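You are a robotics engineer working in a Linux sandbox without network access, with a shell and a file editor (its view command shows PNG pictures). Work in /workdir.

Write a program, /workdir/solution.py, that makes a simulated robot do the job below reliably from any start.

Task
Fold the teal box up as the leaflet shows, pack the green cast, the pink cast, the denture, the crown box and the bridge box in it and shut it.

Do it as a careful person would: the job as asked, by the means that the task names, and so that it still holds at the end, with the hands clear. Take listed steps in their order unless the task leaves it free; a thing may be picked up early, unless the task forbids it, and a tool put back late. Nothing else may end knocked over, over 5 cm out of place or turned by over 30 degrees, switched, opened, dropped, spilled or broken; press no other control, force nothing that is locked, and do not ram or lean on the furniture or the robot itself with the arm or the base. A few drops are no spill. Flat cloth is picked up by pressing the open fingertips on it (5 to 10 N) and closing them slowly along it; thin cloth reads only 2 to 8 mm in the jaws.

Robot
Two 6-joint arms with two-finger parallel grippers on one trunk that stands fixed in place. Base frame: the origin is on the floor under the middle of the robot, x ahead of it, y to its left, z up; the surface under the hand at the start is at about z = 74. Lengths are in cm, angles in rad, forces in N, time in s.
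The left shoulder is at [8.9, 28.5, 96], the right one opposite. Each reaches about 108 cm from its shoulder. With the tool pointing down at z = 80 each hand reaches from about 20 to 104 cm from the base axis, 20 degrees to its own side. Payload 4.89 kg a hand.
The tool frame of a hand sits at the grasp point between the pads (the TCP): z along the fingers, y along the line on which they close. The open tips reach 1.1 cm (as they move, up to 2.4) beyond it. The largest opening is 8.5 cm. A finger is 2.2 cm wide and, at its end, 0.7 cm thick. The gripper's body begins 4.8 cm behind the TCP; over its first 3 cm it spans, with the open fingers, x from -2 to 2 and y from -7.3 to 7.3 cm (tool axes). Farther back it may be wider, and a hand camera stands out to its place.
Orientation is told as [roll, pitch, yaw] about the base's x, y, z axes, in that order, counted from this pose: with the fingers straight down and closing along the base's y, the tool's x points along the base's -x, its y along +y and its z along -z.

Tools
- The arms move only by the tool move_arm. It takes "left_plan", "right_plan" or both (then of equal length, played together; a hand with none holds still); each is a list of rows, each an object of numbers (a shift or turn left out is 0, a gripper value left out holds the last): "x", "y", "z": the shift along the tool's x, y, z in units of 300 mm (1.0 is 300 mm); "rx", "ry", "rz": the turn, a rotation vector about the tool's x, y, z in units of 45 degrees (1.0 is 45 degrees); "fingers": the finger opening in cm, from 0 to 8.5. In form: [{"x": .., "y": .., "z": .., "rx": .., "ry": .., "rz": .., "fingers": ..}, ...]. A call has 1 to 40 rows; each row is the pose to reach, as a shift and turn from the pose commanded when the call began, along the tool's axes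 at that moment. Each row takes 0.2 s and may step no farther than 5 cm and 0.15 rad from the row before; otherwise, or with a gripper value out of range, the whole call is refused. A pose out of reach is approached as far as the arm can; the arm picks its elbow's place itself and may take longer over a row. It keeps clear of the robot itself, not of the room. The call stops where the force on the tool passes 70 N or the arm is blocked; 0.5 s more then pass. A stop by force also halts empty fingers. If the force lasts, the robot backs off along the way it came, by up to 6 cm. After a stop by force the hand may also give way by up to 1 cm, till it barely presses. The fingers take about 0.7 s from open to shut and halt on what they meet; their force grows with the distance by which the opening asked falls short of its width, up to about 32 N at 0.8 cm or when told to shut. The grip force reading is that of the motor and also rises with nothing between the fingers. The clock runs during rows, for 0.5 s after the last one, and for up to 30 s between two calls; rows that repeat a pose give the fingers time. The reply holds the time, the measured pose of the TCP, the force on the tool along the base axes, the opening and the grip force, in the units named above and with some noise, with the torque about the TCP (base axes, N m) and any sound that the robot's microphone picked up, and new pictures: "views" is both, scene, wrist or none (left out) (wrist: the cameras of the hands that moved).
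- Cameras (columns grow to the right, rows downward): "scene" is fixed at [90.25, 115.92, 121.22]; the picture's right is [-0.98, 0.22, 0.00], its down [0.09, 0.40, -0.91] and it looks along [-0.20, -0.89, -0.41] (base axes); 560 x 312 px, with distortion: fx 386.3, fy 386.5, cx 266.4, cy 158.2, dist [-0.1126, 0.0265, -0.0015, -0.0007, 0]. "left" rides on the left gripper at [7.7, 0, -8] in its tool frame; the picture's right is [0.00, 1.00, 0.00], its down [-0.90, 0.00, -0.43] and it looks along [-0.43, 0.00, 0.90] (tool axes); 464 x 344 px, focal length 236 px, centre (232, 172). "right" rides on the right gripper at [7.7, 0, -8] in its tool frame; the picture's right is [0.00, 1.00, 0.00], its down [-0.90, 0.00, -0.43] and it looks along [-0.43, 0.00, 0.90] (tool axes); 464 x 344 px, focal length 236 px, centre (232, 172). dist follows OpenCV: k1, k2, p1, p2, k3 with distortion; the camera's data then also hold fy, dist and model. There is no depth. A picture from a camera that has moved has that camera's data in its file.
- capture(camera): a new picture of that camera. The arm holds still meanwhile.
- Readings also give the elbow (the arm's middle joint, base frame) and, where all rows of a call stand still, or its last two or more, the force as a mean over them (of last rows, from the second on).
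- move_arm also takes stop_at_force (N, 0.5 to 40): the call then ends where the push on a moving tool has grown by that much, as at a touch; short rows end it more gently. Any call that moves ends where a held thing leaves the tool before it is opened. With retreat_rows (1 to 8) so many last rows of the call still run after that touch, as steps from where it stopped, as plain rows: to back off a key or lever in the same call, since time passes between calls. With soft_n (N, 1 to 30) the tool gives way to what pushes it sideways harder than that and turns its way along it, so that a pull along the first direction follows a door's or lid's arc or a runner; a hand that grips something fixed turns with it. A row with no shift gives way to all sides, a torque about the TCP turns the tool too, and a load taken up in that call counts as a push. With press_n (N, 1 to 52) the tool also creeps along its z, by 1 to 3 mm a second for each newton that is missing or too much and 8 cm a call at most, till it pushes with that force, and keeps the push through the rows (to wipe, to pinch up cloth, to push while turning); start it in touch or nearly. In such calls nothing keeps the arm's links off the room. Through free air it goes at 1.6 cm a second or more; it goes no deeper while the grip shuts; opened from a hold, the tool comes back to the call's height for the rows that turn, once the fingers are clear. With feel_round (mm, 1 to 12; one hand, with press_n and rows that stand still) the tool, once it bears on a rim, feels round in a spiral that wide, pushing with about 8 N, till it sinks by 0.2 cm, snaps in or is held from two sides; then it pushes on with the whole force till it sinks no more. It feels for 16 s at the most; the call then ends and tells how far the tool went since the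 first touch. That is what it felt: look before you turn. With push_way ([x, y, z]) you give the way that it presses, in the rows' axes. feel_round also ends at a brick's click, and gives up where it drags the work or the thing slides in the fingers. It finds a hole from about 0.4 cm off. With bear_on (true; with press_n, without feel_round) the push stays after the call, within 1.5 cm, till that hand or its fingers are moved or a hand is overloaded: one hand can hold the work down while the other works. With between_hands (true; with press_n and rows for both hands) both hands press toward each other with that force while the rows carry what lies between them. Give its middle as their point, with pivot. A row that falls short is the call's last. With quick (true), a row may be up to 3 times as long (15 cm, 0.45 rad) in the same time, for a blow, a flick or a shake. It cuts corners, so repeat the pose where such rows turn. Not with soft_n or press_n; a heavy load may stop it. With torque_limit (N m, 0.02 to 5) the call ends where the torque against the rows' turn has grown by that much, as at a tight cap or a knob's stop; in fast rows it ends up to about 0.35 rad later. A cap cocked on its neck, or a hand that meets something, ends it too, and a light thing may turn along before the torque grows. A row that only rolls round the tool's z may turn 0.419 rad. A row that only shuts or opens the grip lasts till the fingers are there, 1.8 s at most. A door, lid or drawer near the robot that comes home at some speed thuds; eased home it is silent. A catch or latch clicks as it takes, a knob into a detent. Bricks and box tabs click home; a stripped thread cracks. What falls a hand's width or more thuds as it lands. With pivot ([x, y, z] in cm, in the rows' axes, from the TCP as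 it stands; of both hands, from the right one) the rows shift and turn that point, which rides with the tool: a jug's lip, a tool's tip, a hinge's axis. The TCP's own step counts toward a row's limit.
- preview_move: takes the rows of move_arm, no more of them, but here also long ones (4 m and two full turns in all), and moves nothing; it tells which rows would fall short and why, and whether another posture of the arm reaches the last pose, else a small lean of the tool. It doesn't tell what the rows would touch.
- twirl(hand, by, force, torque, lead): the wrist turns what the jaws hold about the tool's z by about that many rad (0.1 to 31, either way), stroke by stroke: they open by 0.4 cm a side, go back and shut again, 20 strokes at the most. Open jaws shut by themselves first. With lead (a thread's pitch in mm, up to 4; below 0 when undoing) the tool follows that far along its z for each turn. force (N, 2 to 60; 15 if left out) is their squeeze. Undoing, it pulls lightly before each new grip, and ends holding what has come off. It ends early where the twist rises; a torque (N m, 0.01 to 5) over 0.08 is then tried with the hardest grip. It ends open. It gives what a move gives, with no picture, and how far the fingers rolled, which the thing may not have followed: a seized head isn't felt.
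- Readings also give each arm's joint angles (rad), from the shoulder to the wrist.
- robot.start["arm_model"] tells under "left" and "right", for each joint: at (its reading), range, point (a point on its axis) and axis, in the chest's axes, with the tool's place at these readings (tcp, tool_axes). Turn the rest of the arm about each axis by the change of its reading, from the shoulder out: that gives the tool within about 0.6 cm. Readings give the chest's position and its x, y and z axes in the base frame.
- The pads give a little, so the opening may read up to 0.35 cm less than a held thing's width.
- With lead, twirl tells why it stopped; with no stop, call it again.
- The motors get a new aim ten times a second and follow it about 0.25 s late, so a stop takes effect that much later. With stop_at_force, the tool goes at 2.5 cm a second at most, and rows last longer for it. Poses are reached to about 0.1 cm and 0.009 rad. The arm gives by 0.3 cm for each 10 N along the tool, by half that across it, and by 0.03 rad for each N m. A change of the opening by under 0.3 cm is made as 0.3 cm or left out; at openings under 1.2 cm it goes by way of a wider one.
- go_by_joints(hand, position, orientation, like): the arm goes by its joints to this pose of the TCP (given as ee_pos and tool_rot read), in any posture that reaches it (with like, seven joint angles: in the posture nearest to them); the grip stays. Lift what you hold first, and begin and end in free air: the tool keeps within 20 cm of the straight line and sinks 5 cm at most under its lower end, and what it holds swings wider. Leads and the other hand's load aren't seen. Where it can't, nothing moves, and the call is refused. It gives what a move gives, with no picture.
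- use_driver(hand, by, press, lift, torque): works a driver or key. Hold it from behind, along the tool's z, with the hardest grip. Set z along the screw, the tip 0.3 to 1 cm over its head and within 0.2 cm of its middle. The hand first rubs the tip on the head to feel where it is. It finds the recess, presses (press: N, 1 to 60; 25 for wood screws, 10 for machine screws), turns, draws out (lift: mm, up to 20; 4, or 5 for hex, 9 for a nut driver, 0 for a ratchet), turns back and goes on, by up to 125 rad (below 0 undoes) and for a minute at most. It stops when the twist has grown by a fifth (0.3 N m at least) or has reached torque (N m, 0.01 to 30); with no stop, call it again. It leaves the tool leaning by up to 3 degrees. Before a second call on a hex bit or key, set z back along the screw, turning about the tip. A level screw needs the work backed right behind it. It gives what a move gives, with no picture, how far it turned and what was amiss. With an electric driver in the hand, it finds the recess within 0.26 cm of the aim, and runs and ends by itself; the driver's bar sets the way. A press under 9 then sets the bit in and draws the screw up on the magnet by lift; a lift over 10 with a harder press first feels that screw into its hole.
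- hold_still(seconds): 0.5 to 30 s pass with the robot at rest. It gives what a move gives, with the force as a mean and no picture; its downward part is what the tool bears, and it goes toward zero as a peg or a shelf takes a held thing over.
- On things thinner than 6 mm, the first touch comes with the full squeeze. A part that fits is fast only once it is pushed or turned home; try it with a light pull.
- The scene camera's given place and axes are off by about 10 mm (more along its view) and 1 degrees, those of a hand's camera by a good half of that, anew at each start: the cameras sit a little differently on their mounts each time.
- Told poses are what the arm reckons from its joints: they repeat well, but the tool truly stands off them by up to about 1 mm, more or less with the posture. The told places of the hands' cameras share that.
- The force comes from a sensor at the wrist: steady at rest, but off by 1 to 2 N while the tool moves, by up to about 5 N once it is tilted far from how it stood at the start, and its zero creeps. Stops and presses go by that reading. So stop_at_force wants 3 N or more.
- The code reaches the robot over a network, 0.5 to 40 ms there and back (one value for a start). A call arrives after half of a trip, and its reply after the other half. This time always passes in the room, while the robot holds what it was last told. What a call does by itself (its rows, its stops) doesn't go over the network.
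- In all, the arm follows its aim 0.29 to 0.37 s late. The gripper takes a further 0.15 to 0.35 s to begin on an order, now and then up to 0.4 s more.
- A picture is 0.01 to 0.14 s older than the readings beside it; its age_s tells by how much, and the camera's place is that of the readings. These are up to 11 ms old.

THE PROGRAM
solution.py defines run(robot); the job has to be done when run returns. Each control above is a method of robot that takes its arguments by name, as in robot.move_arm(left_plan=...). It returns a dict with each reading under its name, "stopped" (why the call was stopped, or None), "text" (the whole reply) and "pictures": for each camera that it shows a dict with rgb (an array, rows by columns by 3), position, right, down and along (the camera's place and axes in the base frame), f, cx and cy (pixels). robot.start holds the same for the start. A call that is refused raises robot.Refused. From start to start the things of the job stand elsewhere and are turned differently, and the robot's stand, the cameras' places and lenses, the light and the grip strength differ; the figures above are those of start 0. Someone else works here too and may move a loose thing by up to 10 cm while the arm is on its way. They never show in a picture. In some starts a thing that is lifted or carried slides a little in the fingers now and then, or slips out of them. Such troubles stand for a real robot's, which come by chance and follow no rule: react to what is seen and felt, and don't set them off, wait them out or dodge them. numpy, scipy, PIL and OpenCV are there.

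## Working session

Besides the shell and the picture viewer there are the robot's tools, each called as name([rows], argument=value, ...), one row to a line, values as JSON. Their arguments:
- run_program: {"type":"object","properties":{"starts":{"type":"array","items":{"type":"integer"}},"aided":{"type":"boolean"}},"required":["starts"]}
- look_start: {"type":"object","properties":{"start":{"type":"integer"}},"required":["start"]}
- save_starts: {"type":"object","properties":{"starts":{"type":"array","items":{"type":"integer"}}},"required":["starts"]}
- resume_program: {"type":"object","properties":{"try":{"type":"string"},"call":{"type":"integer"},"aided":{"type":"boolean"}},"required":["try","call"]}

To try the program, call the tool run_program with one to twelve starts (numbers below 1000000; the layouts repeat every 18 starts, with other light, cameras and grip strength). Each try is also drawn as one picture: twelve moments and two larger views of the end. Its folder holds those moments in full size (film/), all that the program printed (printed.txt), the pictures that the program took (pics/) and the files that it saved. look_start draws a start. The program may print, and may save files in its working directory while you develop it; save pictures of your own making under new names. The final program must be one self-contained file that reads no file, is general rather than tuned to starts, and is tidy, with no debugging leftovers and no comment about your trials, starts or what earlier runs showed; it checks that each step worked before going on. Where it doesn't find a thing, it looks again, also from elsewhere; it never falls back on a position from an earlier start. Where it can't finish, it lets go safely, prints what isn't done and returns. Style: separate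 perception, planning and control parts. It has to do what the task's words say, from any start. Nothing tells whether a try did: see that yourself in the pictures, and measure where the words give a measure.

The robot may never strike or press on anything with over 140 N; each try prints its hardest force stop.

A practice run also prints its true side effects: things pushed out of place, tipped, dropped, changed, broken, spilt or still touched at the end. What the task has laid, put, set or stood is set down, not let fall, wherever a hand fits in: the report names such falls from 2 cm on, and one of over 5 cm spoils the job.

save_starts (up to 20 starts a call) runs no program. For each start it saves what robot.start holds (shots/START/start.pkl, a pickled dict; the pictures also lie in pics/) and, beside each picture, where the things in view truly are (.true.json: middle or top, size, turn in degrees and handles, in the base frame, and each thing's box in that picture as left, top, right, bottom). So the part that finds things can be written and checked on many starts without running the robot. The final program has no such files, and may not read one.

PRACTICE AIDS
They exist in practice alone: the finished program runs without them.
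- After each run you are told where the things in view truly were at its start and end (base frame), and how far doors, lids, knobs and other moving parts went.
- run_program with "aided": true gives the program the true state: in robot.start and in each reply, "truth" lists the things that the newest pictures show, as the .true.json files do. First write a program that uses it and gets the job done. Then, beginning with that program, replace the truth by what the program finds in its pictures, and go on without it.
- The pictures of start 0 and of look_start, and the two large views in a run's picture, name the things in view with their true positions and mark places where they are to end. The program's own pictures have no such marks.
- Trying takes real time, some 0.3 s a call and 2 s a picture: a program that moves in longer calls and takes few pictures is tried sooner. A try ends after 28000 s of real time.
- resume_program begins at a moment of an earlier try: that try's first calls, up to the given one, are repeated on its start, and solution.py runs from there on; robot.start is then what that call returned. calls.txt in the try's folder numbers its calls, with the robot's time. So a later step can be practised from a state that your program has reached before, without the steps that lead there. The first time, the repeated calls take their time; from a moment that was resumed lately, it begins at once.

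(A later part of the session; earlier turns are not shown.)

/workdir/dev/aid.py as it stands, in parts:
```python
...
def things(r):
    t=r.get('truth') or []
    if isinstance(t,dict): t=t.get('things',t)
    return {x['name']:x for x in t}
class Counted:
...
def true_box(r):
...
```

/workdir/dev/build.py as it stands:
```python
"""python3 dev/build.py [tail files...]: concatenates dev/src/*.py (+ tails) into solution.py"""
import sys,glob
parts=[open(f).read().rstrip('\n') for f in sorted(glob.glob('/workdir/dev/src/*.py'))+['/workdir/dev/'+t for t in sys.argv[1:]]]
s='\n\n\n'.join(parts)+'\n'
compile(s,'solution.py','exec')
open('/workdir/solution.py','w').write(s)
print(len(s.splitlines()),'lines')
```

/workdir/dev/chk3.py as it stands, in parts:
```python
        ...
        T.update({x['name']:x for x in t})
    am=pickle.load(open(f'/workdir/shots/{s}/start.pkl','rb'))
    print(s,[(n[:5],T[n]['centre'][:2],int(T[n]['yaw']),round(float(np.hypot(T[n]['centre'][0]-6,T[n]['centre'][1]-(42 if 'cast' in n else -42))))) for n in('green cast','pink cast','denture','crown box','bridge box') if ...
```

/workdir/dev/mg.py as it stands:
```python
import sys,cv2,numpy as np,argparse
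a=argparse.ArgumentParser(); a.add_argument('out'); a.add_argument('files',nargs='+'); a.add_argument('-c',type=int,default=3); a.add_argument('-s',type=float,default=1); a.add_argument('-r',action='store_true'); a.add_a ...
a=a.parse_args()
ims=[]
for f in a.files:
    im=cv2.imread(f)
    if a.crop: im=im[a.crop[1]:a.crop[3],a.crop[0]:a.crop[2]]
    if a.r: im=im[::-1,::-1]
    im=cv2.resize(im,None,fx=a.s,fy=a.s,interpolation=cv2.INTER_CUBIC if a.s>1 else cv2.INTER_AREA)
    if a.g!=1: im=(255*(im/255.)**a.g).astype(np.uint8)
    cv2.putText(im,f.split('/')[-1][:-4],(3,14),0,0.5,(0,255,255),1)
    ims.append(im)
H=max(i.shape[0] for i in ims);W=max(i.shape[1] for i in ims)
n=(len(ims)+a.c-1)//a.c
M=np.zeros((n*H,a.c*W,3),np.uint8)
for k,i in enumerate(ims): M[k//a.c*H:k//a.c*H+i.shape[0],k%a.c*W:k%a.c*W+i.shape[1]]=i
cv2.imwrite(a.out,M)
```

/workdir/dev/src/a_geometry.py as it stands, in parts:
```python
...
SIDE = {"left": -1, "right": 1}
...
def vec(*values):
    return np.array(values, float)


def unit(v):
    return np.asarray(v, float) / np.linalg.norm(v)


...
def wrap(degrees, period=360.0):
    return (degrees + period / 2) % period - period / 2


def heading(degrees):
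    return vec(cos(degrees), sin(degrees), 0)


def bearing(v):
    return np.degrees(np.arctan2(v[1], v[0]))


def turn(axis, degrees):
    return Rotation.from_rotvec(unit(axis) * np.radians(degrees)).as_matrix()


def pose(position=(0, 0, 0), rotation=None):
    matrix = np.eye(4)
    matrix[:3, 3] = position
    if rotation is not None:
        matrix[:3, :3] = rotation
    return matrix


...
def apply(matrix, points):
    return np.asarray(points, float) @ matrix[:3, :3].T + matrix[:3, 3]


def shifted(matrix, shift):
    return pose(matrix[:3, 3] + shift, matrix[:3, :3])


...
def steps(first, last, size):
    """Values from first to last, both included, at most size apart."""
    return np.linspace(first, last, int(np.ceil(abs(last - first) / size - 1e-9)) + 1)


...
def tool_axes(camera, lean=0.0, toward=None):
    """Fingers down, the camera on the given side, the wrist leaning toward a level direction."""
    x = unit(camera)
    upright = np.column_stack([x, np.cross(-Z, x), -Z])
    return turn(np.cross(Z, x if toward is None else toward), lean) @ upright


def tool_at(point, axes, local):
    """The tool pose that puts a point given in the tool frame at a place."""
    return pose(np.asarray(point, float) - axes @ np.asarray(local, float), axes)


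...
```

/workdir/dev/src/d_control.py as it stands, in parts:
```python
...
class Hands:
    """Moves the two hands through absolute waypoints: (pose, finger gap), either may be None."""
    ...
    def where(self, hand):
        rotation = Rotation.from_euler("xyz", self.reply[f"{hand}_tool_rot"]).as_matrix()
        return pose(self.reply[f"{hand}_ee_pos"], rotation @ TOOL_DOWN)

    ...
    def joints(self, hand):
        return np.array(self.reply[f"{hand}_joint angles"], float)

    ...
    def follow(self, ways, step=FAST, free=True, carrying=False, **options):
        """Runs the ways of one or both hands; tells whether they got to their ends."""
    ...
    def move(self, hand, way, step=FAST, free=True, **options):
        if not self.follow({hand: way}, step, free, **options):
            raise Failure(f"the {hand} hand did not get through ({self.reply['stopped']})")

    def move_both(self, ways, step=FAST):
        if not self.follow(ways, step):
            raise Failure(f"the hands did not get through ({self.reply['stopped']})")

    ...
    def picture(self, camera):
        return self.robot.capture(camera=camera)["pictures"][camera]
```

```bash
cd /workdir && cat $(ls -d runs/*|tail -1)/printed.txt | head -30 | sed 's/ M\[[^]]*\]//g; s/z74.1 tl0//'
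```

```text
[260] start t=495 box 0.00,0.00,0.0  | LS=90 RS=90 LBE=86 RBE=86 FW=90 WT=94 IW=85 FLAP=53 LW=51
[263] held t=504 box -0.02,0.08,0.0  |r [ 2.05 -7.78  5.81] F[ 1.9 -1.6 10.5] g0.00 | BW=38 FLAP=53
[264] behind t=505 box -0.00,0.10,-0.1  |l [-3.52 26.41  8.33] F[ 0.9  0.7 -1.6] g4.00 | LID=-0 LW=51 RW=50 FLAP=53
[265] sweep0 t=508 box -0.00,0.10,-0.1  |l [-3.44 17.15 17.31] F[ 0.2 -0.1 -0.2] g4.00 | LID=3 LW=51 RW=50 FLAP=53
[266] sweep5 t=510 box -0.00,0.10,-0.1 z74.2 tl0 |l [-3.45  5.82 19.23] F[-0.3  0.3  0.2] g4.00 | LID=15 LW=51 RW=50 FLAP=53
[267] sweep10 t=512 box -0.00,0.10,-0.1  |l [-3.39  0.67 17.14] F[ 0.4 -0.4  1.1] g4.00 | LID=38 LW=51 RW=50 FLAP=53
[268] top t=515 box -0.00,0.10,-0.1  |l [-3.4   0.63 17.16] F[ 0.  -0.7  1.3] g4.00 |r [ 2.04 -7.77  5.79] F[ 2.5 -1.3 12.5] g0.00 | LID=38 LW=51 RW=50 FLAP=53
[269] back t=516 box -0.00,0.10,-0.1  |l [-3.38  3.96 18.76] F[-0.3 -1.4  1.2] g4.00 |r [ 2.04 -7.77  5.79] F[ 2.3 -1.5 12.5] g0.00 | LID=28 LW=51 RW=50 FLAP=53
[271] swept t=517 box -0.00,0.11,-0.1  | LS=90 RS=90 FW=90 WT=94 IW=85 LID=28 FLAP=53 LW=51 RW=50
[272] hookR t=522 box -0.01,-0.03,0.1  |l [-3.44  3.88 18.72] F[-0.1 -1.6  0.8] g4.00 |r [ 8.46  4.19 15.04] F[-1.8  0.4 -0.3] g6.40 | BW=87 LID=28 LW=51 RW=50 FLAP=53
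[273] hookL t=525 box -0.02,-0.03,0.1  |l [-8.31  4.09 15.07] F[-0.5  0.2 -1. ] g6.40 |r [ 8.49  4.18 15.04] F[-2.2 -0.2 -0.1] g6.40 | BW=87 LID=27 LW=51 RW=50 FLAP=53
[274] squeeze 60 t=528 box -0.07,-0.10,0.1  |l [-8.31  3.74 15.  ] F[-0.7 -0.3 -0.5] g5.93 |r [ 8.26  3.79 14.88] F[-2.2  0.1 -0.4] g5.80 | BW=88 LID=27 LW=55 RW=54 FLAP=53
[275] squeeze 80 t=529 box -0.21,-0.24,-0.1  |l [-7.96  3.51 14.91] F[-3.2 -0.9 -0.4] g5.36 |r [ 7.96  3.59 14.84] F[-0.4  0.5  0.1] g5.36 | BW=87 LID=28 LW=78 RW=70 FLAP=53
[276] squeeze 100 t=531 box -0.27,-0.29,-0.0  |l [-7.63  3.47 14.88] F[-4.6 -0.7  0.2] g4.63 |r [ 7.63  3.49 14.72] F[ 1.7  0.4 -0.3] g4.68 | BW=86 LID=28 LW=99 RW=88 FLAP=53
[277] lid 36 t=532 box -0.29,-0.28,-0.1  |l [-7.66  1.81 13.8 ] F[-5.5 -1.4  0.9] g4.63 |r [ 7.61  1.83 13.69] F[1.9 0.3 1. ] g4.68 | BW=87 LID=38 LW=100 RW=88 FLAP=53
[278] lid 48 t=533 box -0.27,-0.24,-0.2  |l [-7.65  0.26 12.31] F[-5.3 -2.6  2.6] g4.63 |r [ 7.61  0.29 12.25] F[2.1 0.1 1.5] g4.68 | LID=48 LW=100 RW=88 FLAP=53
[279] lid 58 t=534 box -0.30,-0.11,-0.5  |l [-7.65 -0.77 10.81] F[-6.1 -1.8  1.5] g4.63 |r [ 7.58 -0.78 10.76] F[2.8 0.9 2.1] g4.63 | LID=56 LW=100 RW=88 FLAP=53
[280] lid 68 t=536 box -0.28,-0.08,-0.6  |l [-7.69 -1.49  9.17] F[-5.8 -1.9  1.7] g4.63 |r [ 7.59 -1.52  9.1 ] F[2.8 1.3 2.7] g4.63 | LID=66 LW=99 RW=88 FLAP=53
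[281] L off t=537 box -0.40,-0.13,-0.7  |l [-10.13  -3.61  14.51] F[-2.3 -2.3  1.6] g5.64 |r [ 7.52 -1.51  9.07] F[0.9 0.7 1.3] g4.63 | LID=66 LW=88 RW=88 FLAP=53
[282] in t=537 box -0.40,-0.13,-0.7  | RS=90 RBE=90 FW=90 WT=94 IW=85 LID=66 FLAP=53 LW=88 RW=88
[284] L back t=543 box 0.00,0.02,-0.1  |l [-3.    6.96  5.2 ] F[ 0.7  2.2 -2.8] g4.84 |r [ 7.94 -1.28  9.08] F[0.2 0.7 1.6] g4.63 | BW=90 LID=66 LW=88 RW=88 FLAP=53
[285] R off t=545 box -0.01,-0.00,-0.1  |l [-3.    6.96  5.19] F[ 0.5  1.9 -2.6] g4.84 |r [10.11 -3.6  14.43] F[0.5 0.3 0.8] g5.64 | BW=90 LID=66 LW=88 RW=88 FLAP=53
[286] R flap t=549 box -0.01,-0.01,-0.2  |l [-3.02  6.97  5.18] F[ 0.6  1.9 -3. ] g4.84 |r [ 1.05 -4.17 12.41] F[-1.2 -0.   0. ] g6.11 | BW=90 LID=66 LW=88 RW=88 FLAP=53
[287] squeeze 60 t=550 box -0.01,-0.01,0.1  |l [-3.    6.97  5.18] F[ 0.6  1.7 -3.1] g4.84 |r [ 0.99 -4.52 10.96] F[-0.5  0.2  0.4] g5.85 | BW=90 LID=66 LW=88 FLAP=53
[288] squeeze 80 t=552 box 0.02,0.19,0.3  |l [-3.01  7.    5.2 ] F[ 0.5  2.8 -2.8] g4.84 |r [ 1.03 -4.34 10.66] F[ 0.5 -2.1  2.4] g5.15 | BW=90 LID=66 LW=88 FLAP=68
[289] squeeze 100 t=553 box 0.04,0.19,0.1  |l [-3.01  7.11  5.23] F[ 0.2  5.7 -3.6] g4.89 |r [ 1.02 -4.07 10.48] F[ 1.7 -3.7  2.8] g4.52 | BW=88 LID=68 LW=88 FLAP=85
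[290] squeeze 110 t=554 box 0.03,0.20,0.2  |l [-3.01  7.15  5.23] F[ 0.   6.4 -4. ] g4.91 |r [ 1.01 -3.96 10.4 ] F[ 2.3 -4.3  2.7] g4.21 | BW=87 LID=69 LW=88 FLAP=93
[291] lid 72 t=556 box 0.02,0.17,0.2  |l [-3.03  7.16  5.23] F[-0.1  6.8 -3.9] g4.91 |r [ 1.   -4.38  8.96] F[ 2.  -3.3  3.2] g4.21 | BW=86 LID=77 LW=88 FLAP=93
[292] lid 78 t=557 box 0.01,0.17,0.1  |l [-3.03  7.14  5.23] F[-0.1  6.  -3.7] g4.91 |r [ 0.98 -4.65  7.59] F[ 1.8 -3.7  3.5] g4.21 | BW=87 LID=82 LW=88 FLAP=95
[293] flat t=559 box 0.05,-0.04,0.4  |l [-3.07  7.    5.21] F[ 0.9  2.1 -3.1] g4.84 |r [ 0.98 -5.77  8.98] F[-1.2 -0.3 -0.1] g6.19 | BW=87 LID=82 LW=88 FLAP=93
```

```bash
cd /workdir
python3 dev/mg.py v/a.png runs/037_start0/pics/*right.png $(ls runs/037_start0/pics/*scene.png | tail -1) -c 2 -s 1.8
```

```text
(no output)
```

View /workdir/v/a.png

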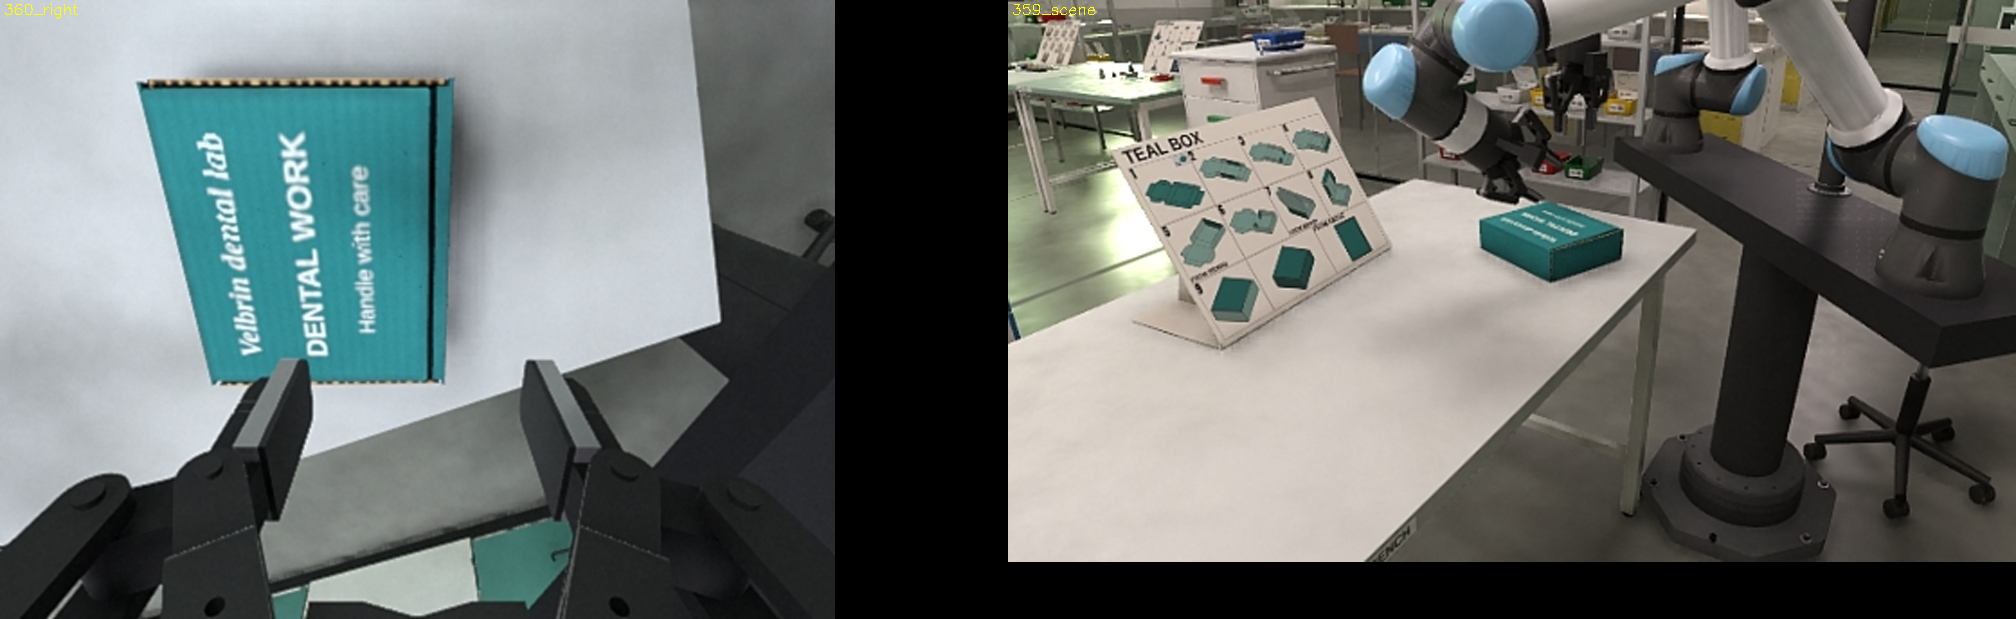

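```bash
cd /workdir && cat dev/rect.py; python3 - <<'E'
import json,glob,pickle,numpy as np
for s in range(18):
    T={}
    for f in glob.glob(f'shots/{s}/pics/*.true.json'):
        d=json.load(open(f)); d=d['things'] if isinstance(d,dict) else d
        for t in d: T[t['name']]=t
    st=pickle.load(open(f'shots/{s}/start.pkl','rb'))
    o=f"{s:2d} "
    for n in('teal box','green cast','pink cast','denture','crown box','bridge box'):
        t=T.get(n); o+=f"{n[:3]} {t['centre'][0]:.0f},{t['centre'][1]:.0f},{t['yaw']:.0f} " if t else f"{n[:3]} ? "
    print(o,'z',T['teal box']['centre'][2],'L',np.round(st['left_ee_pos']),'R',np.round(st['right_ee_pos']),'cam',np.round(st['pictures']['scene']['position']), 'f',round(st['pictures']['left']['f'],1), st['pictures']['left'].get('dist'))
print([k for k in T]); print(T['teal box'],T['denture'])
E
```

```text
import pickle,numpy as np,cv2
from lib0 import *
c=np.array([70.1,18.4,74.3]); Rb=rotv([0,0,np.radians(-26)])
S=28
ys=np.arange(38,-23,-1/S); xs=np.arange(18,-18,-1/S)
Y,X=np.meshgrid(ys,xs)
P=c+X[...,None]*Rb[:,0]+Y[...,None]*Rb[:,1]
p=pickle.load(open('../runs/003_start0/top0.pkl','rb'))
def warp(p):
    d=P-p['position']; z=d@p['along']
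    u=p['cx']+p['f']*(d@p['right'])/z; v=p['cy']+p['f']*(d@p['down'])/z
    return cv2.remap(p['rgb'],(u-.5).astype(np.float32),(v-.5).astype(np.float32),cv2.INTER_CUBIC),u,v
acc=np.zeros(P.shape[:2]+(3,)); best=np.full(P.shape[:2],1e9)
for k in range(0,9):
    p=pickle.load(open(f'../runs/003_start0/top{k}.pkl','rb'))
    im,u,v=warp(p)
    sc=np.hypot(u-232,v-130)+(1000 if k==0 else 0)
    ok=(u>0)&(u<463)&(v>0)&((v<210)|((abs(u-232)<80)&(v<330)))
    m=ok&(sc<best); acc[m]=im[m]; best[m]=sc[m]
im=acc.astype(np.uint8)[:,:,::-1].copy()
for y in range(-22,38,2):
    u=int((38-y)*S); cv2.line(im,(u,0),(u,12),(0,0,255),1); cv2.putText(im,str(y),(u-8,26),0,.45,(0,0,255),1)
for x in range(-16,18,2):
    v=int((18-x)*S); cv2.line(im,(0,v),(12,v),(0,0,255),1); cv2.putText(im,str(x),(14,v+4),0,.45,(0,0,255),1)
for y in range(-22,38,2):
    for x in range(-16,18,2): cv2.circle(im,(int((38-y)*S),int((18-x)*S)),1,(0,0,255),-1)
cv2.imwrite('../v/a.png',im)
 0 tea 70,18,-26 gre 88,61,139 pin 103,58,34 den 52,-7,-132 cro 72,-9,-21 bri 44,12,-93  z 74.1 L [ 50.  38. 100.] R [ 55.  -9. 103.] cam [ 90. 116. 121.] f 236.1 None
 1 tea 72,24,-28 gre 103,62,-176 pin 109,46,178 den 68,-15,-166 cro 49,8,45 bri 58,2,114  z 74.1 L [ 51.  44. 104.] R [ 56.  -5. 106.] cam [121. 147. 131.] f 236.1 None
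 2 tea 82,36,167 gre 107,48,115 pin 101,66,-6 den 59,1,17 cro 81,-10,133 bri 44,4,37  z 74.1 L [ 51.  49. 107.] R [ 55.  -9. 104.] cam [ 61. 161. 118.] f 236.1 None
 3 tea 79,26,-40 gre 111,46,27 pin 105,57,-163 den 59,-17,34 cro 47,-1,-102 bri 52,16,-173  z 74.1 L [ 57.  49. 103.] R [ 56.  -5. 108.] cam [100. 156. 116.] f 236.1 None
 4 tea 72,26,-42 gre 95,56,-20 pin 106,49,177 den 66,-3,-110 cro 50,3,-1 bri 48,11,-110  z 74.1 L [52. 48. 98.] R [ 62.  -7. 101.] cam [110. 109. 112.] f 236.1 None
 5 tea 75,19,-29 gre 104,55,-34 pin 107,44,-143 den 69,-12,-35 cro 53,10,-156 bri 50,-3,-149  z 74.1 L [ 50.  45. 105.] R [ 55. -10. 100.] cam [ 89. 108. 126.] f 236.1 None
 6 tea 83,30,148 gre 112,50,36 pin 107,60,71 den 64,-11,49 cro 45,8,133 bri 49,-0,35  z 74.1 L [ 57.  45. 106.] R [ 55.  -9. 102.] cam [-11.   8. 120.] f 236.1 None
 7 tea 74,24,-64 gre 98,58,9 pin 105,50,-164 den 50,-5,131 cro 48,13,-121 bri 63,-4,-34  z 74.1 L [ 55.  56. 105.] R [ 55.  -9. 103.] cam [101. 110. 118.] f 236.1 None
 8 tea 75,27,-48 gre 98,60,-131 pin 112,46,90 den 54,-12,-65 cro 52,16,149 bri 55,0,150  z 74.1 L [ 58.  48. 105.] R [ 56.  -6. 105.] cam [ 88. 114. 114.] f 236.1 None
 9 tea 70,24,-35 gre 97,60,-35 pin 112,48,89 den 50,0,-6 cro 42,4,147 bri 64,-2,-61  z 74.1 L [ 57.  49. 100.] R [ 56.  -6. 101.] cam [118. 103. 126.] f 236.1 None
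10 tea 76,34,-15 gre 106,68,134 pin 107,49,-176 den 67,-4,-79 cro 46,9,37 bri 53,3,97  z 74.1 L [ 55.  44. 108.] R [56. -0. 98.] cam [  3.  -4. 124.] f 236.1 None
11 tea 82,23,166 gre 103,56,142 pin 111,40,161 den 56,-3,-20 cro 48,8,-144 bri 58,12,37  z 74.1 L [ 50.  36. 104.] R [ 55.  -9. 106.] cam [ 92. 144. 133.] f 236.1 None
12 tea 76,22,-31 gre 108,61,-25 pin 97,54,-103 den 67,-15,86 cro 56,-1,-161 bri 53,11,155  z 74.1 L [50. 48. 99.] R [ 59. -10. 107.] cam [ 76. 124. 122.] f 236.1 None
13 tea 76,23,-17 gre 106,63,62 pin 99,54,-60 den 56,-14,-77 cro 52,16,-12 bri 52,1,165  z 74.1 L [ 57.  52. 106.] R [55. -8. 98.] cam [103. 120. 118.] f 236.1 None
14 tea 77,30,-57 gre 89,60,85 pin 110,60,74 den 69,-5,-116 cro 53,5,60 bri 50,-3,165  z 74.1 L [ 64.  47. 102.] R [ 55.  -8. 100.] cam [126. 105. 121.] f 236.1 None
15 tea 74,20,-16 gre 98,57,-37 pin 109,55,64 den 79,-6,153 cro 59,-14,165 bri 51,6,32  z 74.1 L [ 54.  49. 100.] R [ 55. -10. 103.] cam [ 78. 115. 126.] f 236.1 None
16 tea 65,19,-22 gre 90,58,100 pin 110,57,163 den 63,-9,-154 cro 78,-5,-56 bri 41,1,-70  z 74.1 L [ 53.  41. 105.] R [ 56.  -7. 106.] cam [-14. -11. 109.] f 236.1 None
17 tea 74,23,-52 gre 109,47,143 pin 104,59,59 den 81,-6,127 cro 60,-2,179 bri 44,5,80  z 74.1 L [ 55.  39. 105.] R [ 61. -14. 103.] cam [ 95. 145. 142.] f 236.1 None
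['teal box', 'green cast', 'teal box inside', 'pink cast', 'denture', 'crown box', 'bridge box', 'teal box left side', 'teal box left front ear', 'teal box left back ear', 'teal box right front ear', 'teal box inner wall', 'teal box front wall', 'teal box wall top', 'teal box back wall', 'teal box left lid wing']
{'name': 'teal box', 'centre': [73.7, 22.9, 74.1], 'size': [19.3, 16.3, 0.3], 'yaw': -52.0, 'tilt': 0, 'foot_top_z': [74.0, 74.3], 'box': [86, 155, 215, 257]} {'name': 'denture', 'centre': [81.2, -5.6, 75.0], 'size': [6.3, 5.5, 2.0], 'yaw': 127.0, 'tilt': 0, 'foot_top_z': [74.0, 76.0], 'box': [0, 229, 33, 258]}
```

```bash
cd /workdir && cat > dev/mosaic.py <<'E'
import pickle,sys,numpy as np,cv2
S=3.2
xs=np.arange(140,10,-1/S); ys=np.arange(90,-60,-1/S)
Yg,Xg=np.meshgrid(ys,xs); P=np.dstack([Xg,Yg,np.full_like(Xg,74)])
def warp(p):
    d=P-np.array(p['position']); z=d@np.array(p['along']); x=d@np.array(p['right'])/z; y=d@np.array(p['down'])/z
    r2=x*x+y*y
    if p.get('dist') is not None:
        k=p['dist']; f=1+k[0]*r2+k[1]*r2*r2; x,y=x*f,y*f
    u=p['cx']+p['f']*x; v=p['cy']+p['f']*y; h,w=p['rgb'].shape[:2]
    return cv2.remap(p['rgb'],u.astype(np.float32),v.astype(np.float32),cv2.INTER_LINEAR),(z>0)&(u>0)&(v>0)&(u<w-1)&(v<h-1)&(r2<2),u,v
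ims=[]
for s in map(int,sys.argv[1:]):
    st=pickle.load(open(f'/workdir/shots/{s}/start.pkl','rb')); im,m,u,v=warp(st['pictures']['scene']); im[~m]=0
    for h in('left','right'):
        a,m,u,v=warp(st['pictures'][h]); m&=v<195; im[m]=a[m]
    im=im[:,:,::-1].copy()
    for x in range(20,140,20):
        for y in range(-40,90,20): cv2.circle(im,(int((90-y)*S),int((140-x)*S)),2,(0,0,255) if (x,y)!=(60,0) else (255,0,0),-1)
    cv2.putText(im,str(s),(5,20),0,.7,(0,255,255),2); ims.append(im)
while len(ims)%3: ims.append(ims[0]*0)
cv2.imwrite('/workdir/v/a.png',np.vstack([np.hstack(ims[i:i+3]) for i in range(0,len(ims),3)]))
E
python3 dev/mosaic.py 0 2 3 6 7 10 11 15 16
```

```text
(no output)
```

View /workdir/v/a.png

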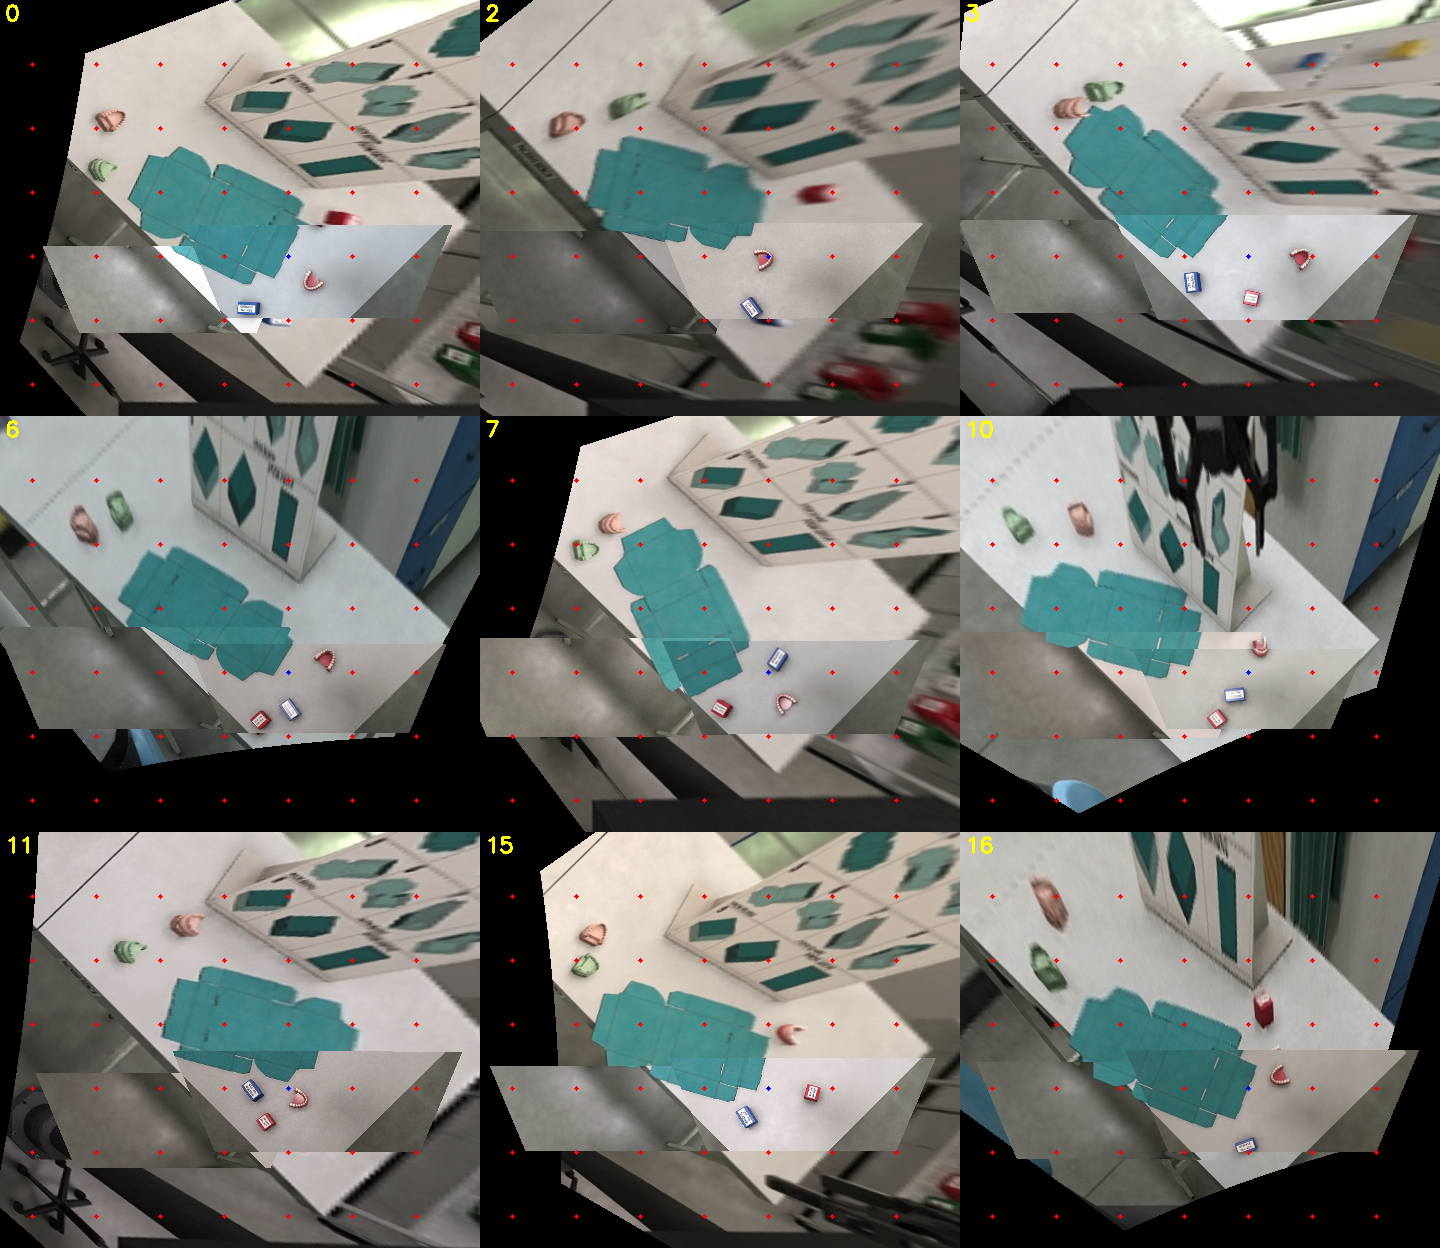

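```bash
cd /workdir/dev && cat > t13.py <<'E'
BASE={'left':vec(6,42,0),'right':vec(6,-42,0)}
def twist_of(h,T): return wrap(bearing(T[:3,0])-bearing(BASE[h]-T[:3,3]))
def plan_view(hand,target,distance,twist=0.0,lean=0.0):
    home=unit((BASE[hand]-target)*(1,1,0))
    axes=tool_axes(turn(Z,twist)@home,lean,home)
    return tool_at(target,axes,vec(7.7,0,-8)+distance*vec(-.15,0,.99))
def run(robot):
    robot=Counted(robot); H=Hands(robot); shots=[]
    box=true_box(robot.start); allT=things(robot.start)
    def shot(h,T):
        ok=H.follow({h:[(T,8.5)]*2}); p=H.picture(h); allT.update(things(robot.last))
        shots.append((h,p,H.where(h))); print(h,ok,H.where(h)[:3,3],H.joints(h),p.get('age_s'))
    rest={h:pose((40,-SIDE[h]*52,112),tool_axes(-X)) for h in SIDE}
    H.move_both({h:[(shifted(H.aim[h],(114-H.aim[h][2,3])*Z),8.5)]+([(rest[h],8.5)] if h=='left' else []) for h in SIDE})
    c=apply(box,(0,5,0))
    for t,d,tw,le in(((42,-5,74),52,-35,0),((66,-22,74),50,-15,5),((92,-5,74),58,-15,32)): shot('right',plan_view('right',vec(*t),d,tw,le))
    r=np.linalg.norm((c-BASE['right'])[:2]); le=np.interp(r,(70,110),(10,42))
    for tw in(-80,60): shot('right',plan_view('right',c,50,tw,le))
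    H.move('right',[(plan_view('right',vec(60,-20,74),50),8.5),(rest['right'],8.5)])
    for t,d,tw,le in(((58,25,74),52,15,0),((85,35,74),50,0,12),((106,55,74),50,0,32)): shot('left',plan_view('left',vec(*t),d,tw,le))
    r=np.linalg.norm((c-BASE['left'])[:2]); le=np.interp(r,(60,85),(0,15))
    for tw in(-90,90): shot('left',plan_view('left',c,45,tw,le))
    pickle.dump(dict(shots=shots,truth=allT,box=box,start=robot.start),open('survey.pkl','wb'))
E
cd .. && python3 dev/build.py aid.py t13.py
```

```text
556 lines
```

run_program(starts=[18,20], aided=true)

```text
start 18: the program ran to its end; ended at 32 s after 22 calls; force stops 0; side effects: none; picture: runs/038_start18/film.png
truly, at the start (base frame, cm): teal box middle [70.1, 18.4, 74.1], turned -26.0 degrees; green cast middle [87.8, 61.0, 75.3], turned 139.0 degrees; teal box inside top [70.2, 18.5, 74.3], turned -26.0 degrees; pink cast middle [102.7, 57.6, 75.3], turned 34.0 degrees; denture middle [52.0, -7.0, 75.0], turned -132.0 degrees; crown box middle [71.9, -9.0, 75.1], turned -21.0 degrees; bridge box middle [44.0, 12.1, 75.1], turned -93.0 degrees; teal box left lid wing middle [69.5, 42.8, 74.1], turned to 0.0 degrees (shut 90.0, open 0.0); teal box left back ear middle [63.7, 33.5, 74.1], turned to 0.0 degrees (shut 90.0, open 0.0); teal box inner wall middle [62.5, 3.1, 74.1], turned to -0.0 degrees (shut 90.0, open 0.0); teal box wall top middle [63.9, 5.8, 74.1], turned to -0.0 degrees (shut 90.0, open 0.0); teal box lid middle [79.5, 37.5, 74.1], turned to 0.0 degrees (shut 90.0, open 0.0); teal box left side middle [59.0, 23.9, 74.1], turned to 0.0 degrees (shut 90.0, open 0.0); teal box lid flap middle [83.9, 46.4, 74.1], turned to 0.0 degrees (shut 90.0, open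 0.0); teal box front wall middle [65.2, 8.6, 74.1], turned to -0.0 degrees (shut 90.0, open 0.0); teal box back wall middle [74.9, 28.2, 74.1], turned to -0.0 degrees (shut 90.0, open 0.0)
truly, at the end (base frame, cm): teal box middle [70.1, 18.4, 74.1], turned -26.0 degrees; green cast middle [87.8, 61.0, 75.3], turned 139.0 degrees; teal box inside top [70.2, 18.5, 74.3], turned -26.0 degrees; pink cast middle [102.7, 57.6, 75.3], turned 34.0 degrees; denture middle [52.0, -7.0, 75.0], turned -132.0 degrees; crown box middle [71.9, -9.0, 75.1], turned -21.0 degrees; bridge box middle [44.0, 12.1, 75.1], turned -93.0 degrees; teal box back wall middle [74.9, 28.2, 74.1], turned to -0.0 degrees (shut 90.0, open 0.0); teal box left side middle [59.0, 23.9, 74.1], turned to 0.0 degrees (shut 90.0, open 0.0); teal box left back ear middle [63.7, 33.5, 74.1], turned to 0.0 degrees (shut 90.0, open 0.0); teal box front wall middle [65.2, 8.6, 74.1], turned to -0.0 degrees (shut 90.0, open 0.0); teal box right side middle [81.2, 12.9, 74.1], turned to 0.0 degrees (shut 90.0, open 0.0); teal box right back ear middle [86.0, 22.5, 74.1], turned to 0.0 degrees (shut 90.0, open 0.0); teal box lid middle [79.5, 37.5, 74.1], turned to 0.0 degrees (shut 90.0, open 0.0); teal box left front ear middle [54.2, 14.2, 74.1], turned to -0.0 degrees (shut 90.0, open 0.0); teal box wall top middle [63.9, 5.8, 74.1], turned to -0.0 degrees (shut 90.0, open 0.0)
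truly, parts that move: teal box left lid wing turns from 90 (shut) to 0 (open) degrees: 0 at the start, 0 to 0 on the way, 0 at the end; teal box left back ear turns from 90 (shut) to 0 (open) degrees: 0 at the start, 0 to 0 on the way, 0 at the end; teal box inner wall turns from 90 (shut) to 0 (open) degrees: -0 at the start, -0 to -0 on the way, -0 at the end; teal box wall top turns from 90 (shut) to 0 (open) degrees: -0 at the start, -0 to -0 on the way, -0 at the end; teal box lid turns from 90 (shut) to 0 (open) degrees: 0 at the start, 0 to 0 on the way, 0 at the end; teal box left side turns from 90 (shut) to 0 (open) degrees: 0 at the start, 0 to 0 on the way, 0 at the end; teal box lid flap turns from 90 (shut) to 0 (open) degrees: 0 at the start, 0 to 0 on the way, 0 at the end; teal box front wall turns from 90 (shut) to 0 (open) degrees: -0 at the start, -0 to -0 on the way, -0 at the end
right True [ 41.88  -5.08 117.49] [0.54 0.02 0.   1.47 1.49 1.57 0.35] 0.087
right True [ 62.81 -23.19 115.3 ] [0.08 0.17 0.   1.39 1.64 1.54 0.03] 0.107
right True [ 67.02 -15.42 115.41] [0.16 0.12 0.   1.65 2.31 1.44 0.05] 0.084
right True [ 58.34   9.13 110.52] [0.56 0.32 0.   1.49 2.29 1.48 1.2 ] 0.104
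right True [ 58.24   9.32 110.58] [ 0.56  0.32  0.    1.49  2.29  1.47 -1.24] 0.096
left True [ 57.89  24.96 117.46] [0.07 0.09 0.   1.39 1.48 1.57 0.02] 0.101
left True [ 76.58  35.74 114.6 ] [-0.12  0.37  0.    1.18  1.76  1.53 -0.2 ] 0.111
left True [ 84.35  52.25 109.31] [-0.34  0.45  0.    1.38  2.38  1.46 -0.17] 0.088
left True [ 68.76  22.95 110.41] [ 0.08  0.31  0.    1.34  1.74  1.55 -1.77] 0.115
left False [ 68.96  23.51 110.45] [ 0.07  0.31  0.    1.34  1.74  1.55 -3.06] 0.091

start 20: the program ran to its end; ended at 33 s after 22 calls; force stops 0; side effects: none; picture: runs/038_start20/film.png
truly, at the start (base frame, cm): teal box middle [81.5, 36.2, 74.1], turned 167.0 degrees; green cast middle [107.4, 47.9, 75.3], turned 115.0 degrees; teal box inside top [81.4, 36.0, 74.3], turned 167.0 degrees; pink cast middle [101.0, 66.1, 75.3], turned -6.0 degrees; denture middle [59.1, 0.6, 75.0], turned 17.0 degrees; crown box middle [80.6, -10.5, 75.1], turned 133.0 degrees; bridge box middle [43.9, 4.3, 75.1], turned 37.0 degrees; teal box right front ear middle [71.8, 49.5, 74.1], turned to -0.0 degrees (shut 90.0, open 0.0); teal box right side middle [69.4, 39.0, 74.1], turned to 0.0 degrees (shut 90.0, open 0.0); teal box lid flap middle [74.4, 5.7, 74.1], turned to 0.0 degrees (shut 90.0, open 0.0); teal box right lid wing middle [65.5, 17.6, 74.1], turned to 0.0 degrees (shut 90.0, open 0.0); teal box right back ear middle [66.9, 28.5, 74.1], turned to 0.0 degrees (shut 90.0, open 0.0); teal box front wall middle [83.9, 46.8, 74.1], turned to -0.0 degrees (shut 90.0, open 0.0); teal box wall top middle [84.6, 49.8, 74.1], turned to -0.0 degrees (shut 90.0, open 0.0); teal box inner wall middle [85.3, 52.8, 74.1], turned to -0.0 degrees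 (shut 90.0, open 0.0); teal box lid middle [76.6, 15.4, 74.1], turned to 0.0 degrees (shut 90.0, open 0.0)
truly, at the end (base frame, cm): teal box middle [81.5, 36.2, 74.1], turned 167.0 degrees; green cast middle [107.4, 47.9, 75.3], turned 115.0 degrees; teal box inside top [81.4, 36.0, 74.3], turned 167.0 degrees; pink cast middle [101.0, 66.1, 75.3], turned -6.0 degrees; denture middle [59.1, 0.6, 75.0], turned 17.0 degrees; crown box middle [80.6, -10.5, 75.1], turned 133.0 degrees; bridge box middle [43.9, 4.3, 75.1], turned 37.0 degrees; teal box back wall middle [79.0, 25.5, 74.1], turned to -0.0 degrees (shut 90.0, open 0.0); teal box right back ear middle [66.9, 28.5, 74.1], turned to 0.0 degrees (shut 90.0, open 0.0); teal box right side middle [69.4, 39.0, 74.1], turned to 0.0 degrees (shut 90.0, open 0.0); teal box lid middle [76.6, 15.4, 74.1], turned to 0.0 degrees (shut 90.0, open 0.0); teal box right lid wing middle [65.5, 17.6, 74.1], turned to 0.0 degrees (shut 90.0, open 0.0); teal box front wall middle [83.9, 46.8, 74.1], turned to -0.0 degrees (shut 90.0, open 0.0); teal box right front ear middle [71.8, 49.5, 74.1], turned to -0.0 degrees (shut 90.0, open 0.0); teal box left back ear middle [91.1, 22.9, 74.1], turned to 0.0 degrees (shut 90.0, open 0.0); teal box left side middle [93.6, 33.4, 74.1], turned to 0.0 degrees (shut 90.0, open 0.0)
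truly, parts that move: teal box right front ear turns from 90 (shut) to 0 (open) degrees: -0 at the start, -0 to -0 on the way, -0 at the end; teal box right side turns from 90 (shut) to 0 (open) degrees: 0 at the start, 0 to 0 on the way, 0 at the end; teal box lid flap turns from 90 (shut) to 0 (open) degrees: 0 at the start, 0 to 0 on the way, 0 at the end; teal box right lid wing turns from 90 (shut) to 0 (open) degrees: 0 at the start, 0 to 0 on the way, 0 at the end; teal box right back ear turns from 90 (shut) to 0 (open) degrees: 0 at the start, 0 to 0 on the way, 0 at the end; teal box front wall turns from 90 (shut) to 0 (open) degrees: -0 at the start, -0 to -0 on the way, -0 at the end; teal box wall top turns from 90 (shut) to 0 (open) degrees: -0 at the start, -0 to -0 on the way, -0 at the end; teal box inner wall turns from 90 (shut) to 0 (open) degrees: -0 at the start, -0 to -0 on the way, -0 at the end
right True [ 41.86  -5.02 117.46] [0.54 0.02 0.   1.48 1.49 1.57 0.35] 0.117
right True [ 62.84 -23.14 115.36] [0.09 0.17 0.   1.39 1.64 1.55 0.02] 0.099
right True [ 67.05 -15.41 115.41] [0.16 0.12 0.   1.65 2.31 1.44 0.05] 0.102
right True [ 62.44  13.52 106.95] [0.57 0.45 0.   1.49 2.59 1.44 1.23] 0.127
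right True [ 62.29  13.74 106.96] [ 0.57  0.45  0.    1.49  2.58  1.45 -1.21] 0.118
left True [ 57.87  24.99 117.38] [0.07 0.09 0.   1.4  1.48 1.57 0.02] 0.108
left True [ 76.59  35.77 114.62] [-0.12  0.37  0.    1.18  1.76  1.53 -0.2 ] 0.121
left True [ 84.33  52.22 109.29] [-0.33  0.45  0.    1.37  2.37  1.46 -0.18] 0.112
left True [ 74.52  31.18 110.15] [-0.05  0.37  0.    1.29  1.81  1.54 -1.76] 0.099
left False [ 74.56  31.93 110.1 ] [-0.06  0.36  0.    1.29  1.81  1.54 -3.06] 0.126
```

```bash
cd /workdir; ls runs | tail -3; ls runs/038*
```

```text
037_start0
038_start18
038_start20
runs/038_start18:
calls.txt
film
film.png
pics
printed.txt
solution.py
survey.pkl

runs/038_start20:
calls.txt
film
film.png
pics
printed.txt
solution.py
survey.pkl
```

```bash
cd /workdir && python3 dev/mg.py v/a.png $(ls runs/038_start20/pics/*.png | grep -v /000_) -c 4 -s 0.9 -r
```

```text
(no output)
```

View /workdir/v/a.png

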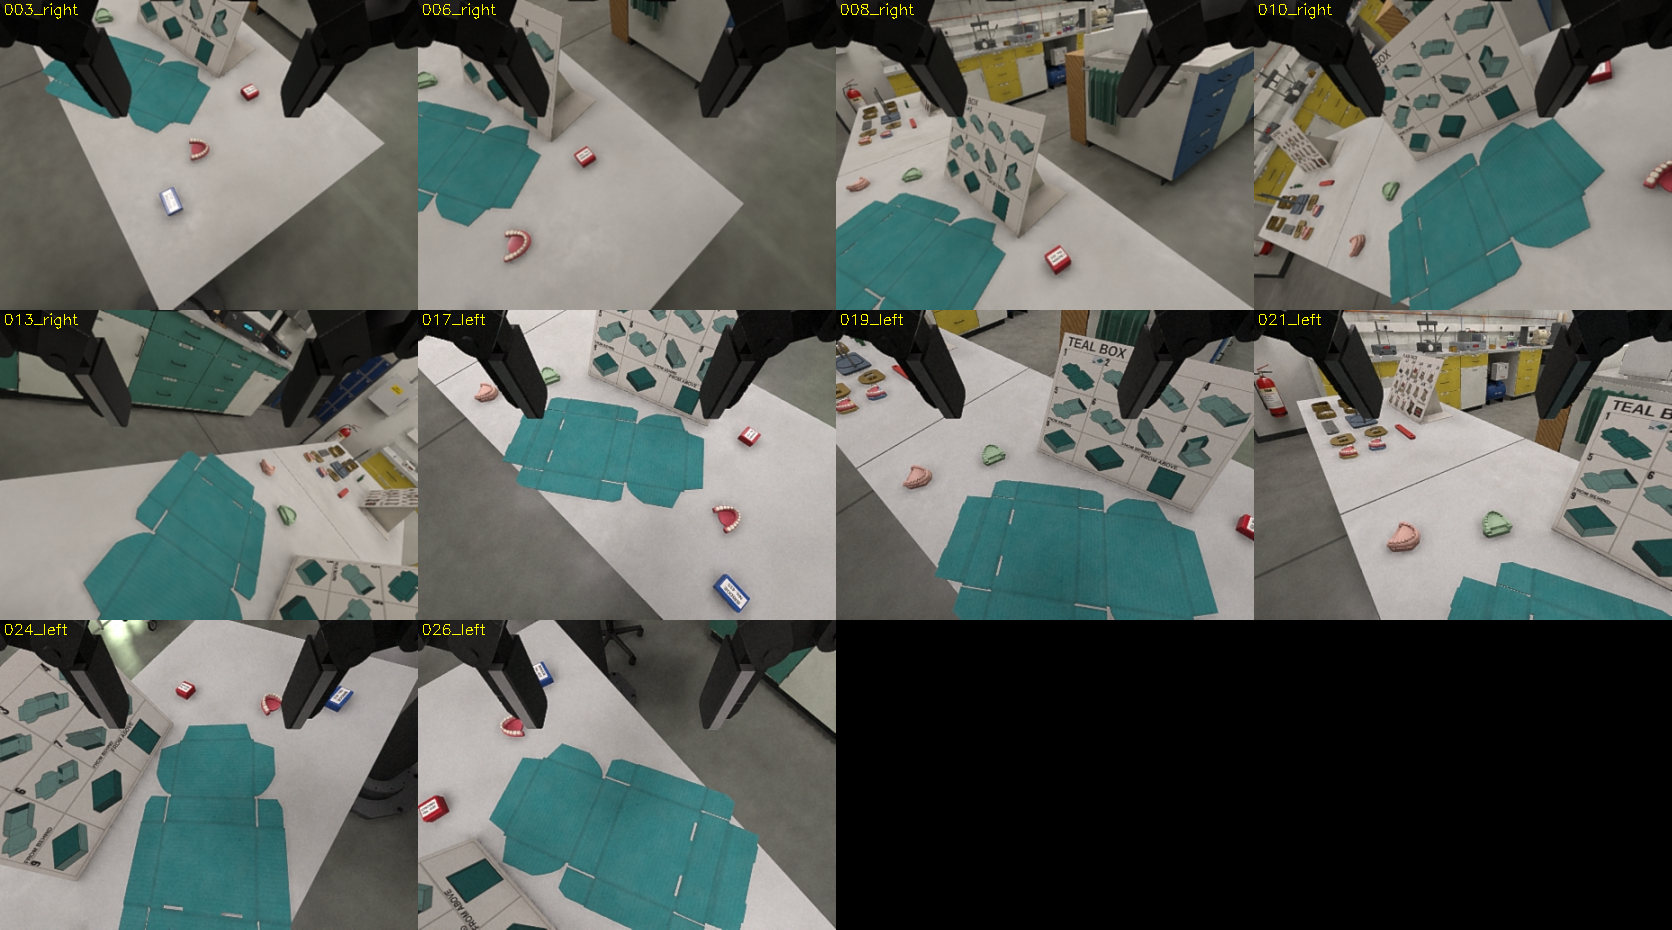

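```bash
cd /workdir/dev && python3 - <<'E'
s=open('t13.py').read()
s=s.replace("def plan_view","""def posture(hand, tool):
    axis = np.cross(-Z, tool[:3, 2])
    tilt = axis / max(np.linalg.norm(axis), 1e-9) * np.arctan2(np.linalg.norm(axis), -tool[2, 2])
    camera = Rotation.from_rotvec(-tilt).apply(tool[:3, 0])
    return np.r_[tool[:3, 3], tilt, wrap(bearing(camera) - bearing(BASE[hand] - tool[:3, 3]))]
def plan_swing(hand, start, goal):
    a, b = posture(hand, start), posture(hand, goal)
    way = []
    for share in steps(0, 1, 1 / (1 + abs(b - a)[6] // 50))[1:]:
        place, tilt, twist = np.split(a + share * (b - a), (3, 6))
        axes = tool_axes(heading(bearing(BASE[hand] - place) + twist[0]))
        way.append((pose(place, Rotation.from_rotvec(tilt).as_matrix() @ axes), None))
    return way
def plan_view""").replace("H.follow({h:[(T,8.5)]*2})","H.follow({h:plan_swing(h,H.aim[h],T)})").replace("; print(h,ok,H.where(h)[:3,3],H.joints(h),p.get('age_s'))","; ok or print('short',h)")
open('t13.py','w').write(s)
E
cd .. && python3 dev/build.py aid.py t13.py
```

```text
569 lines
```

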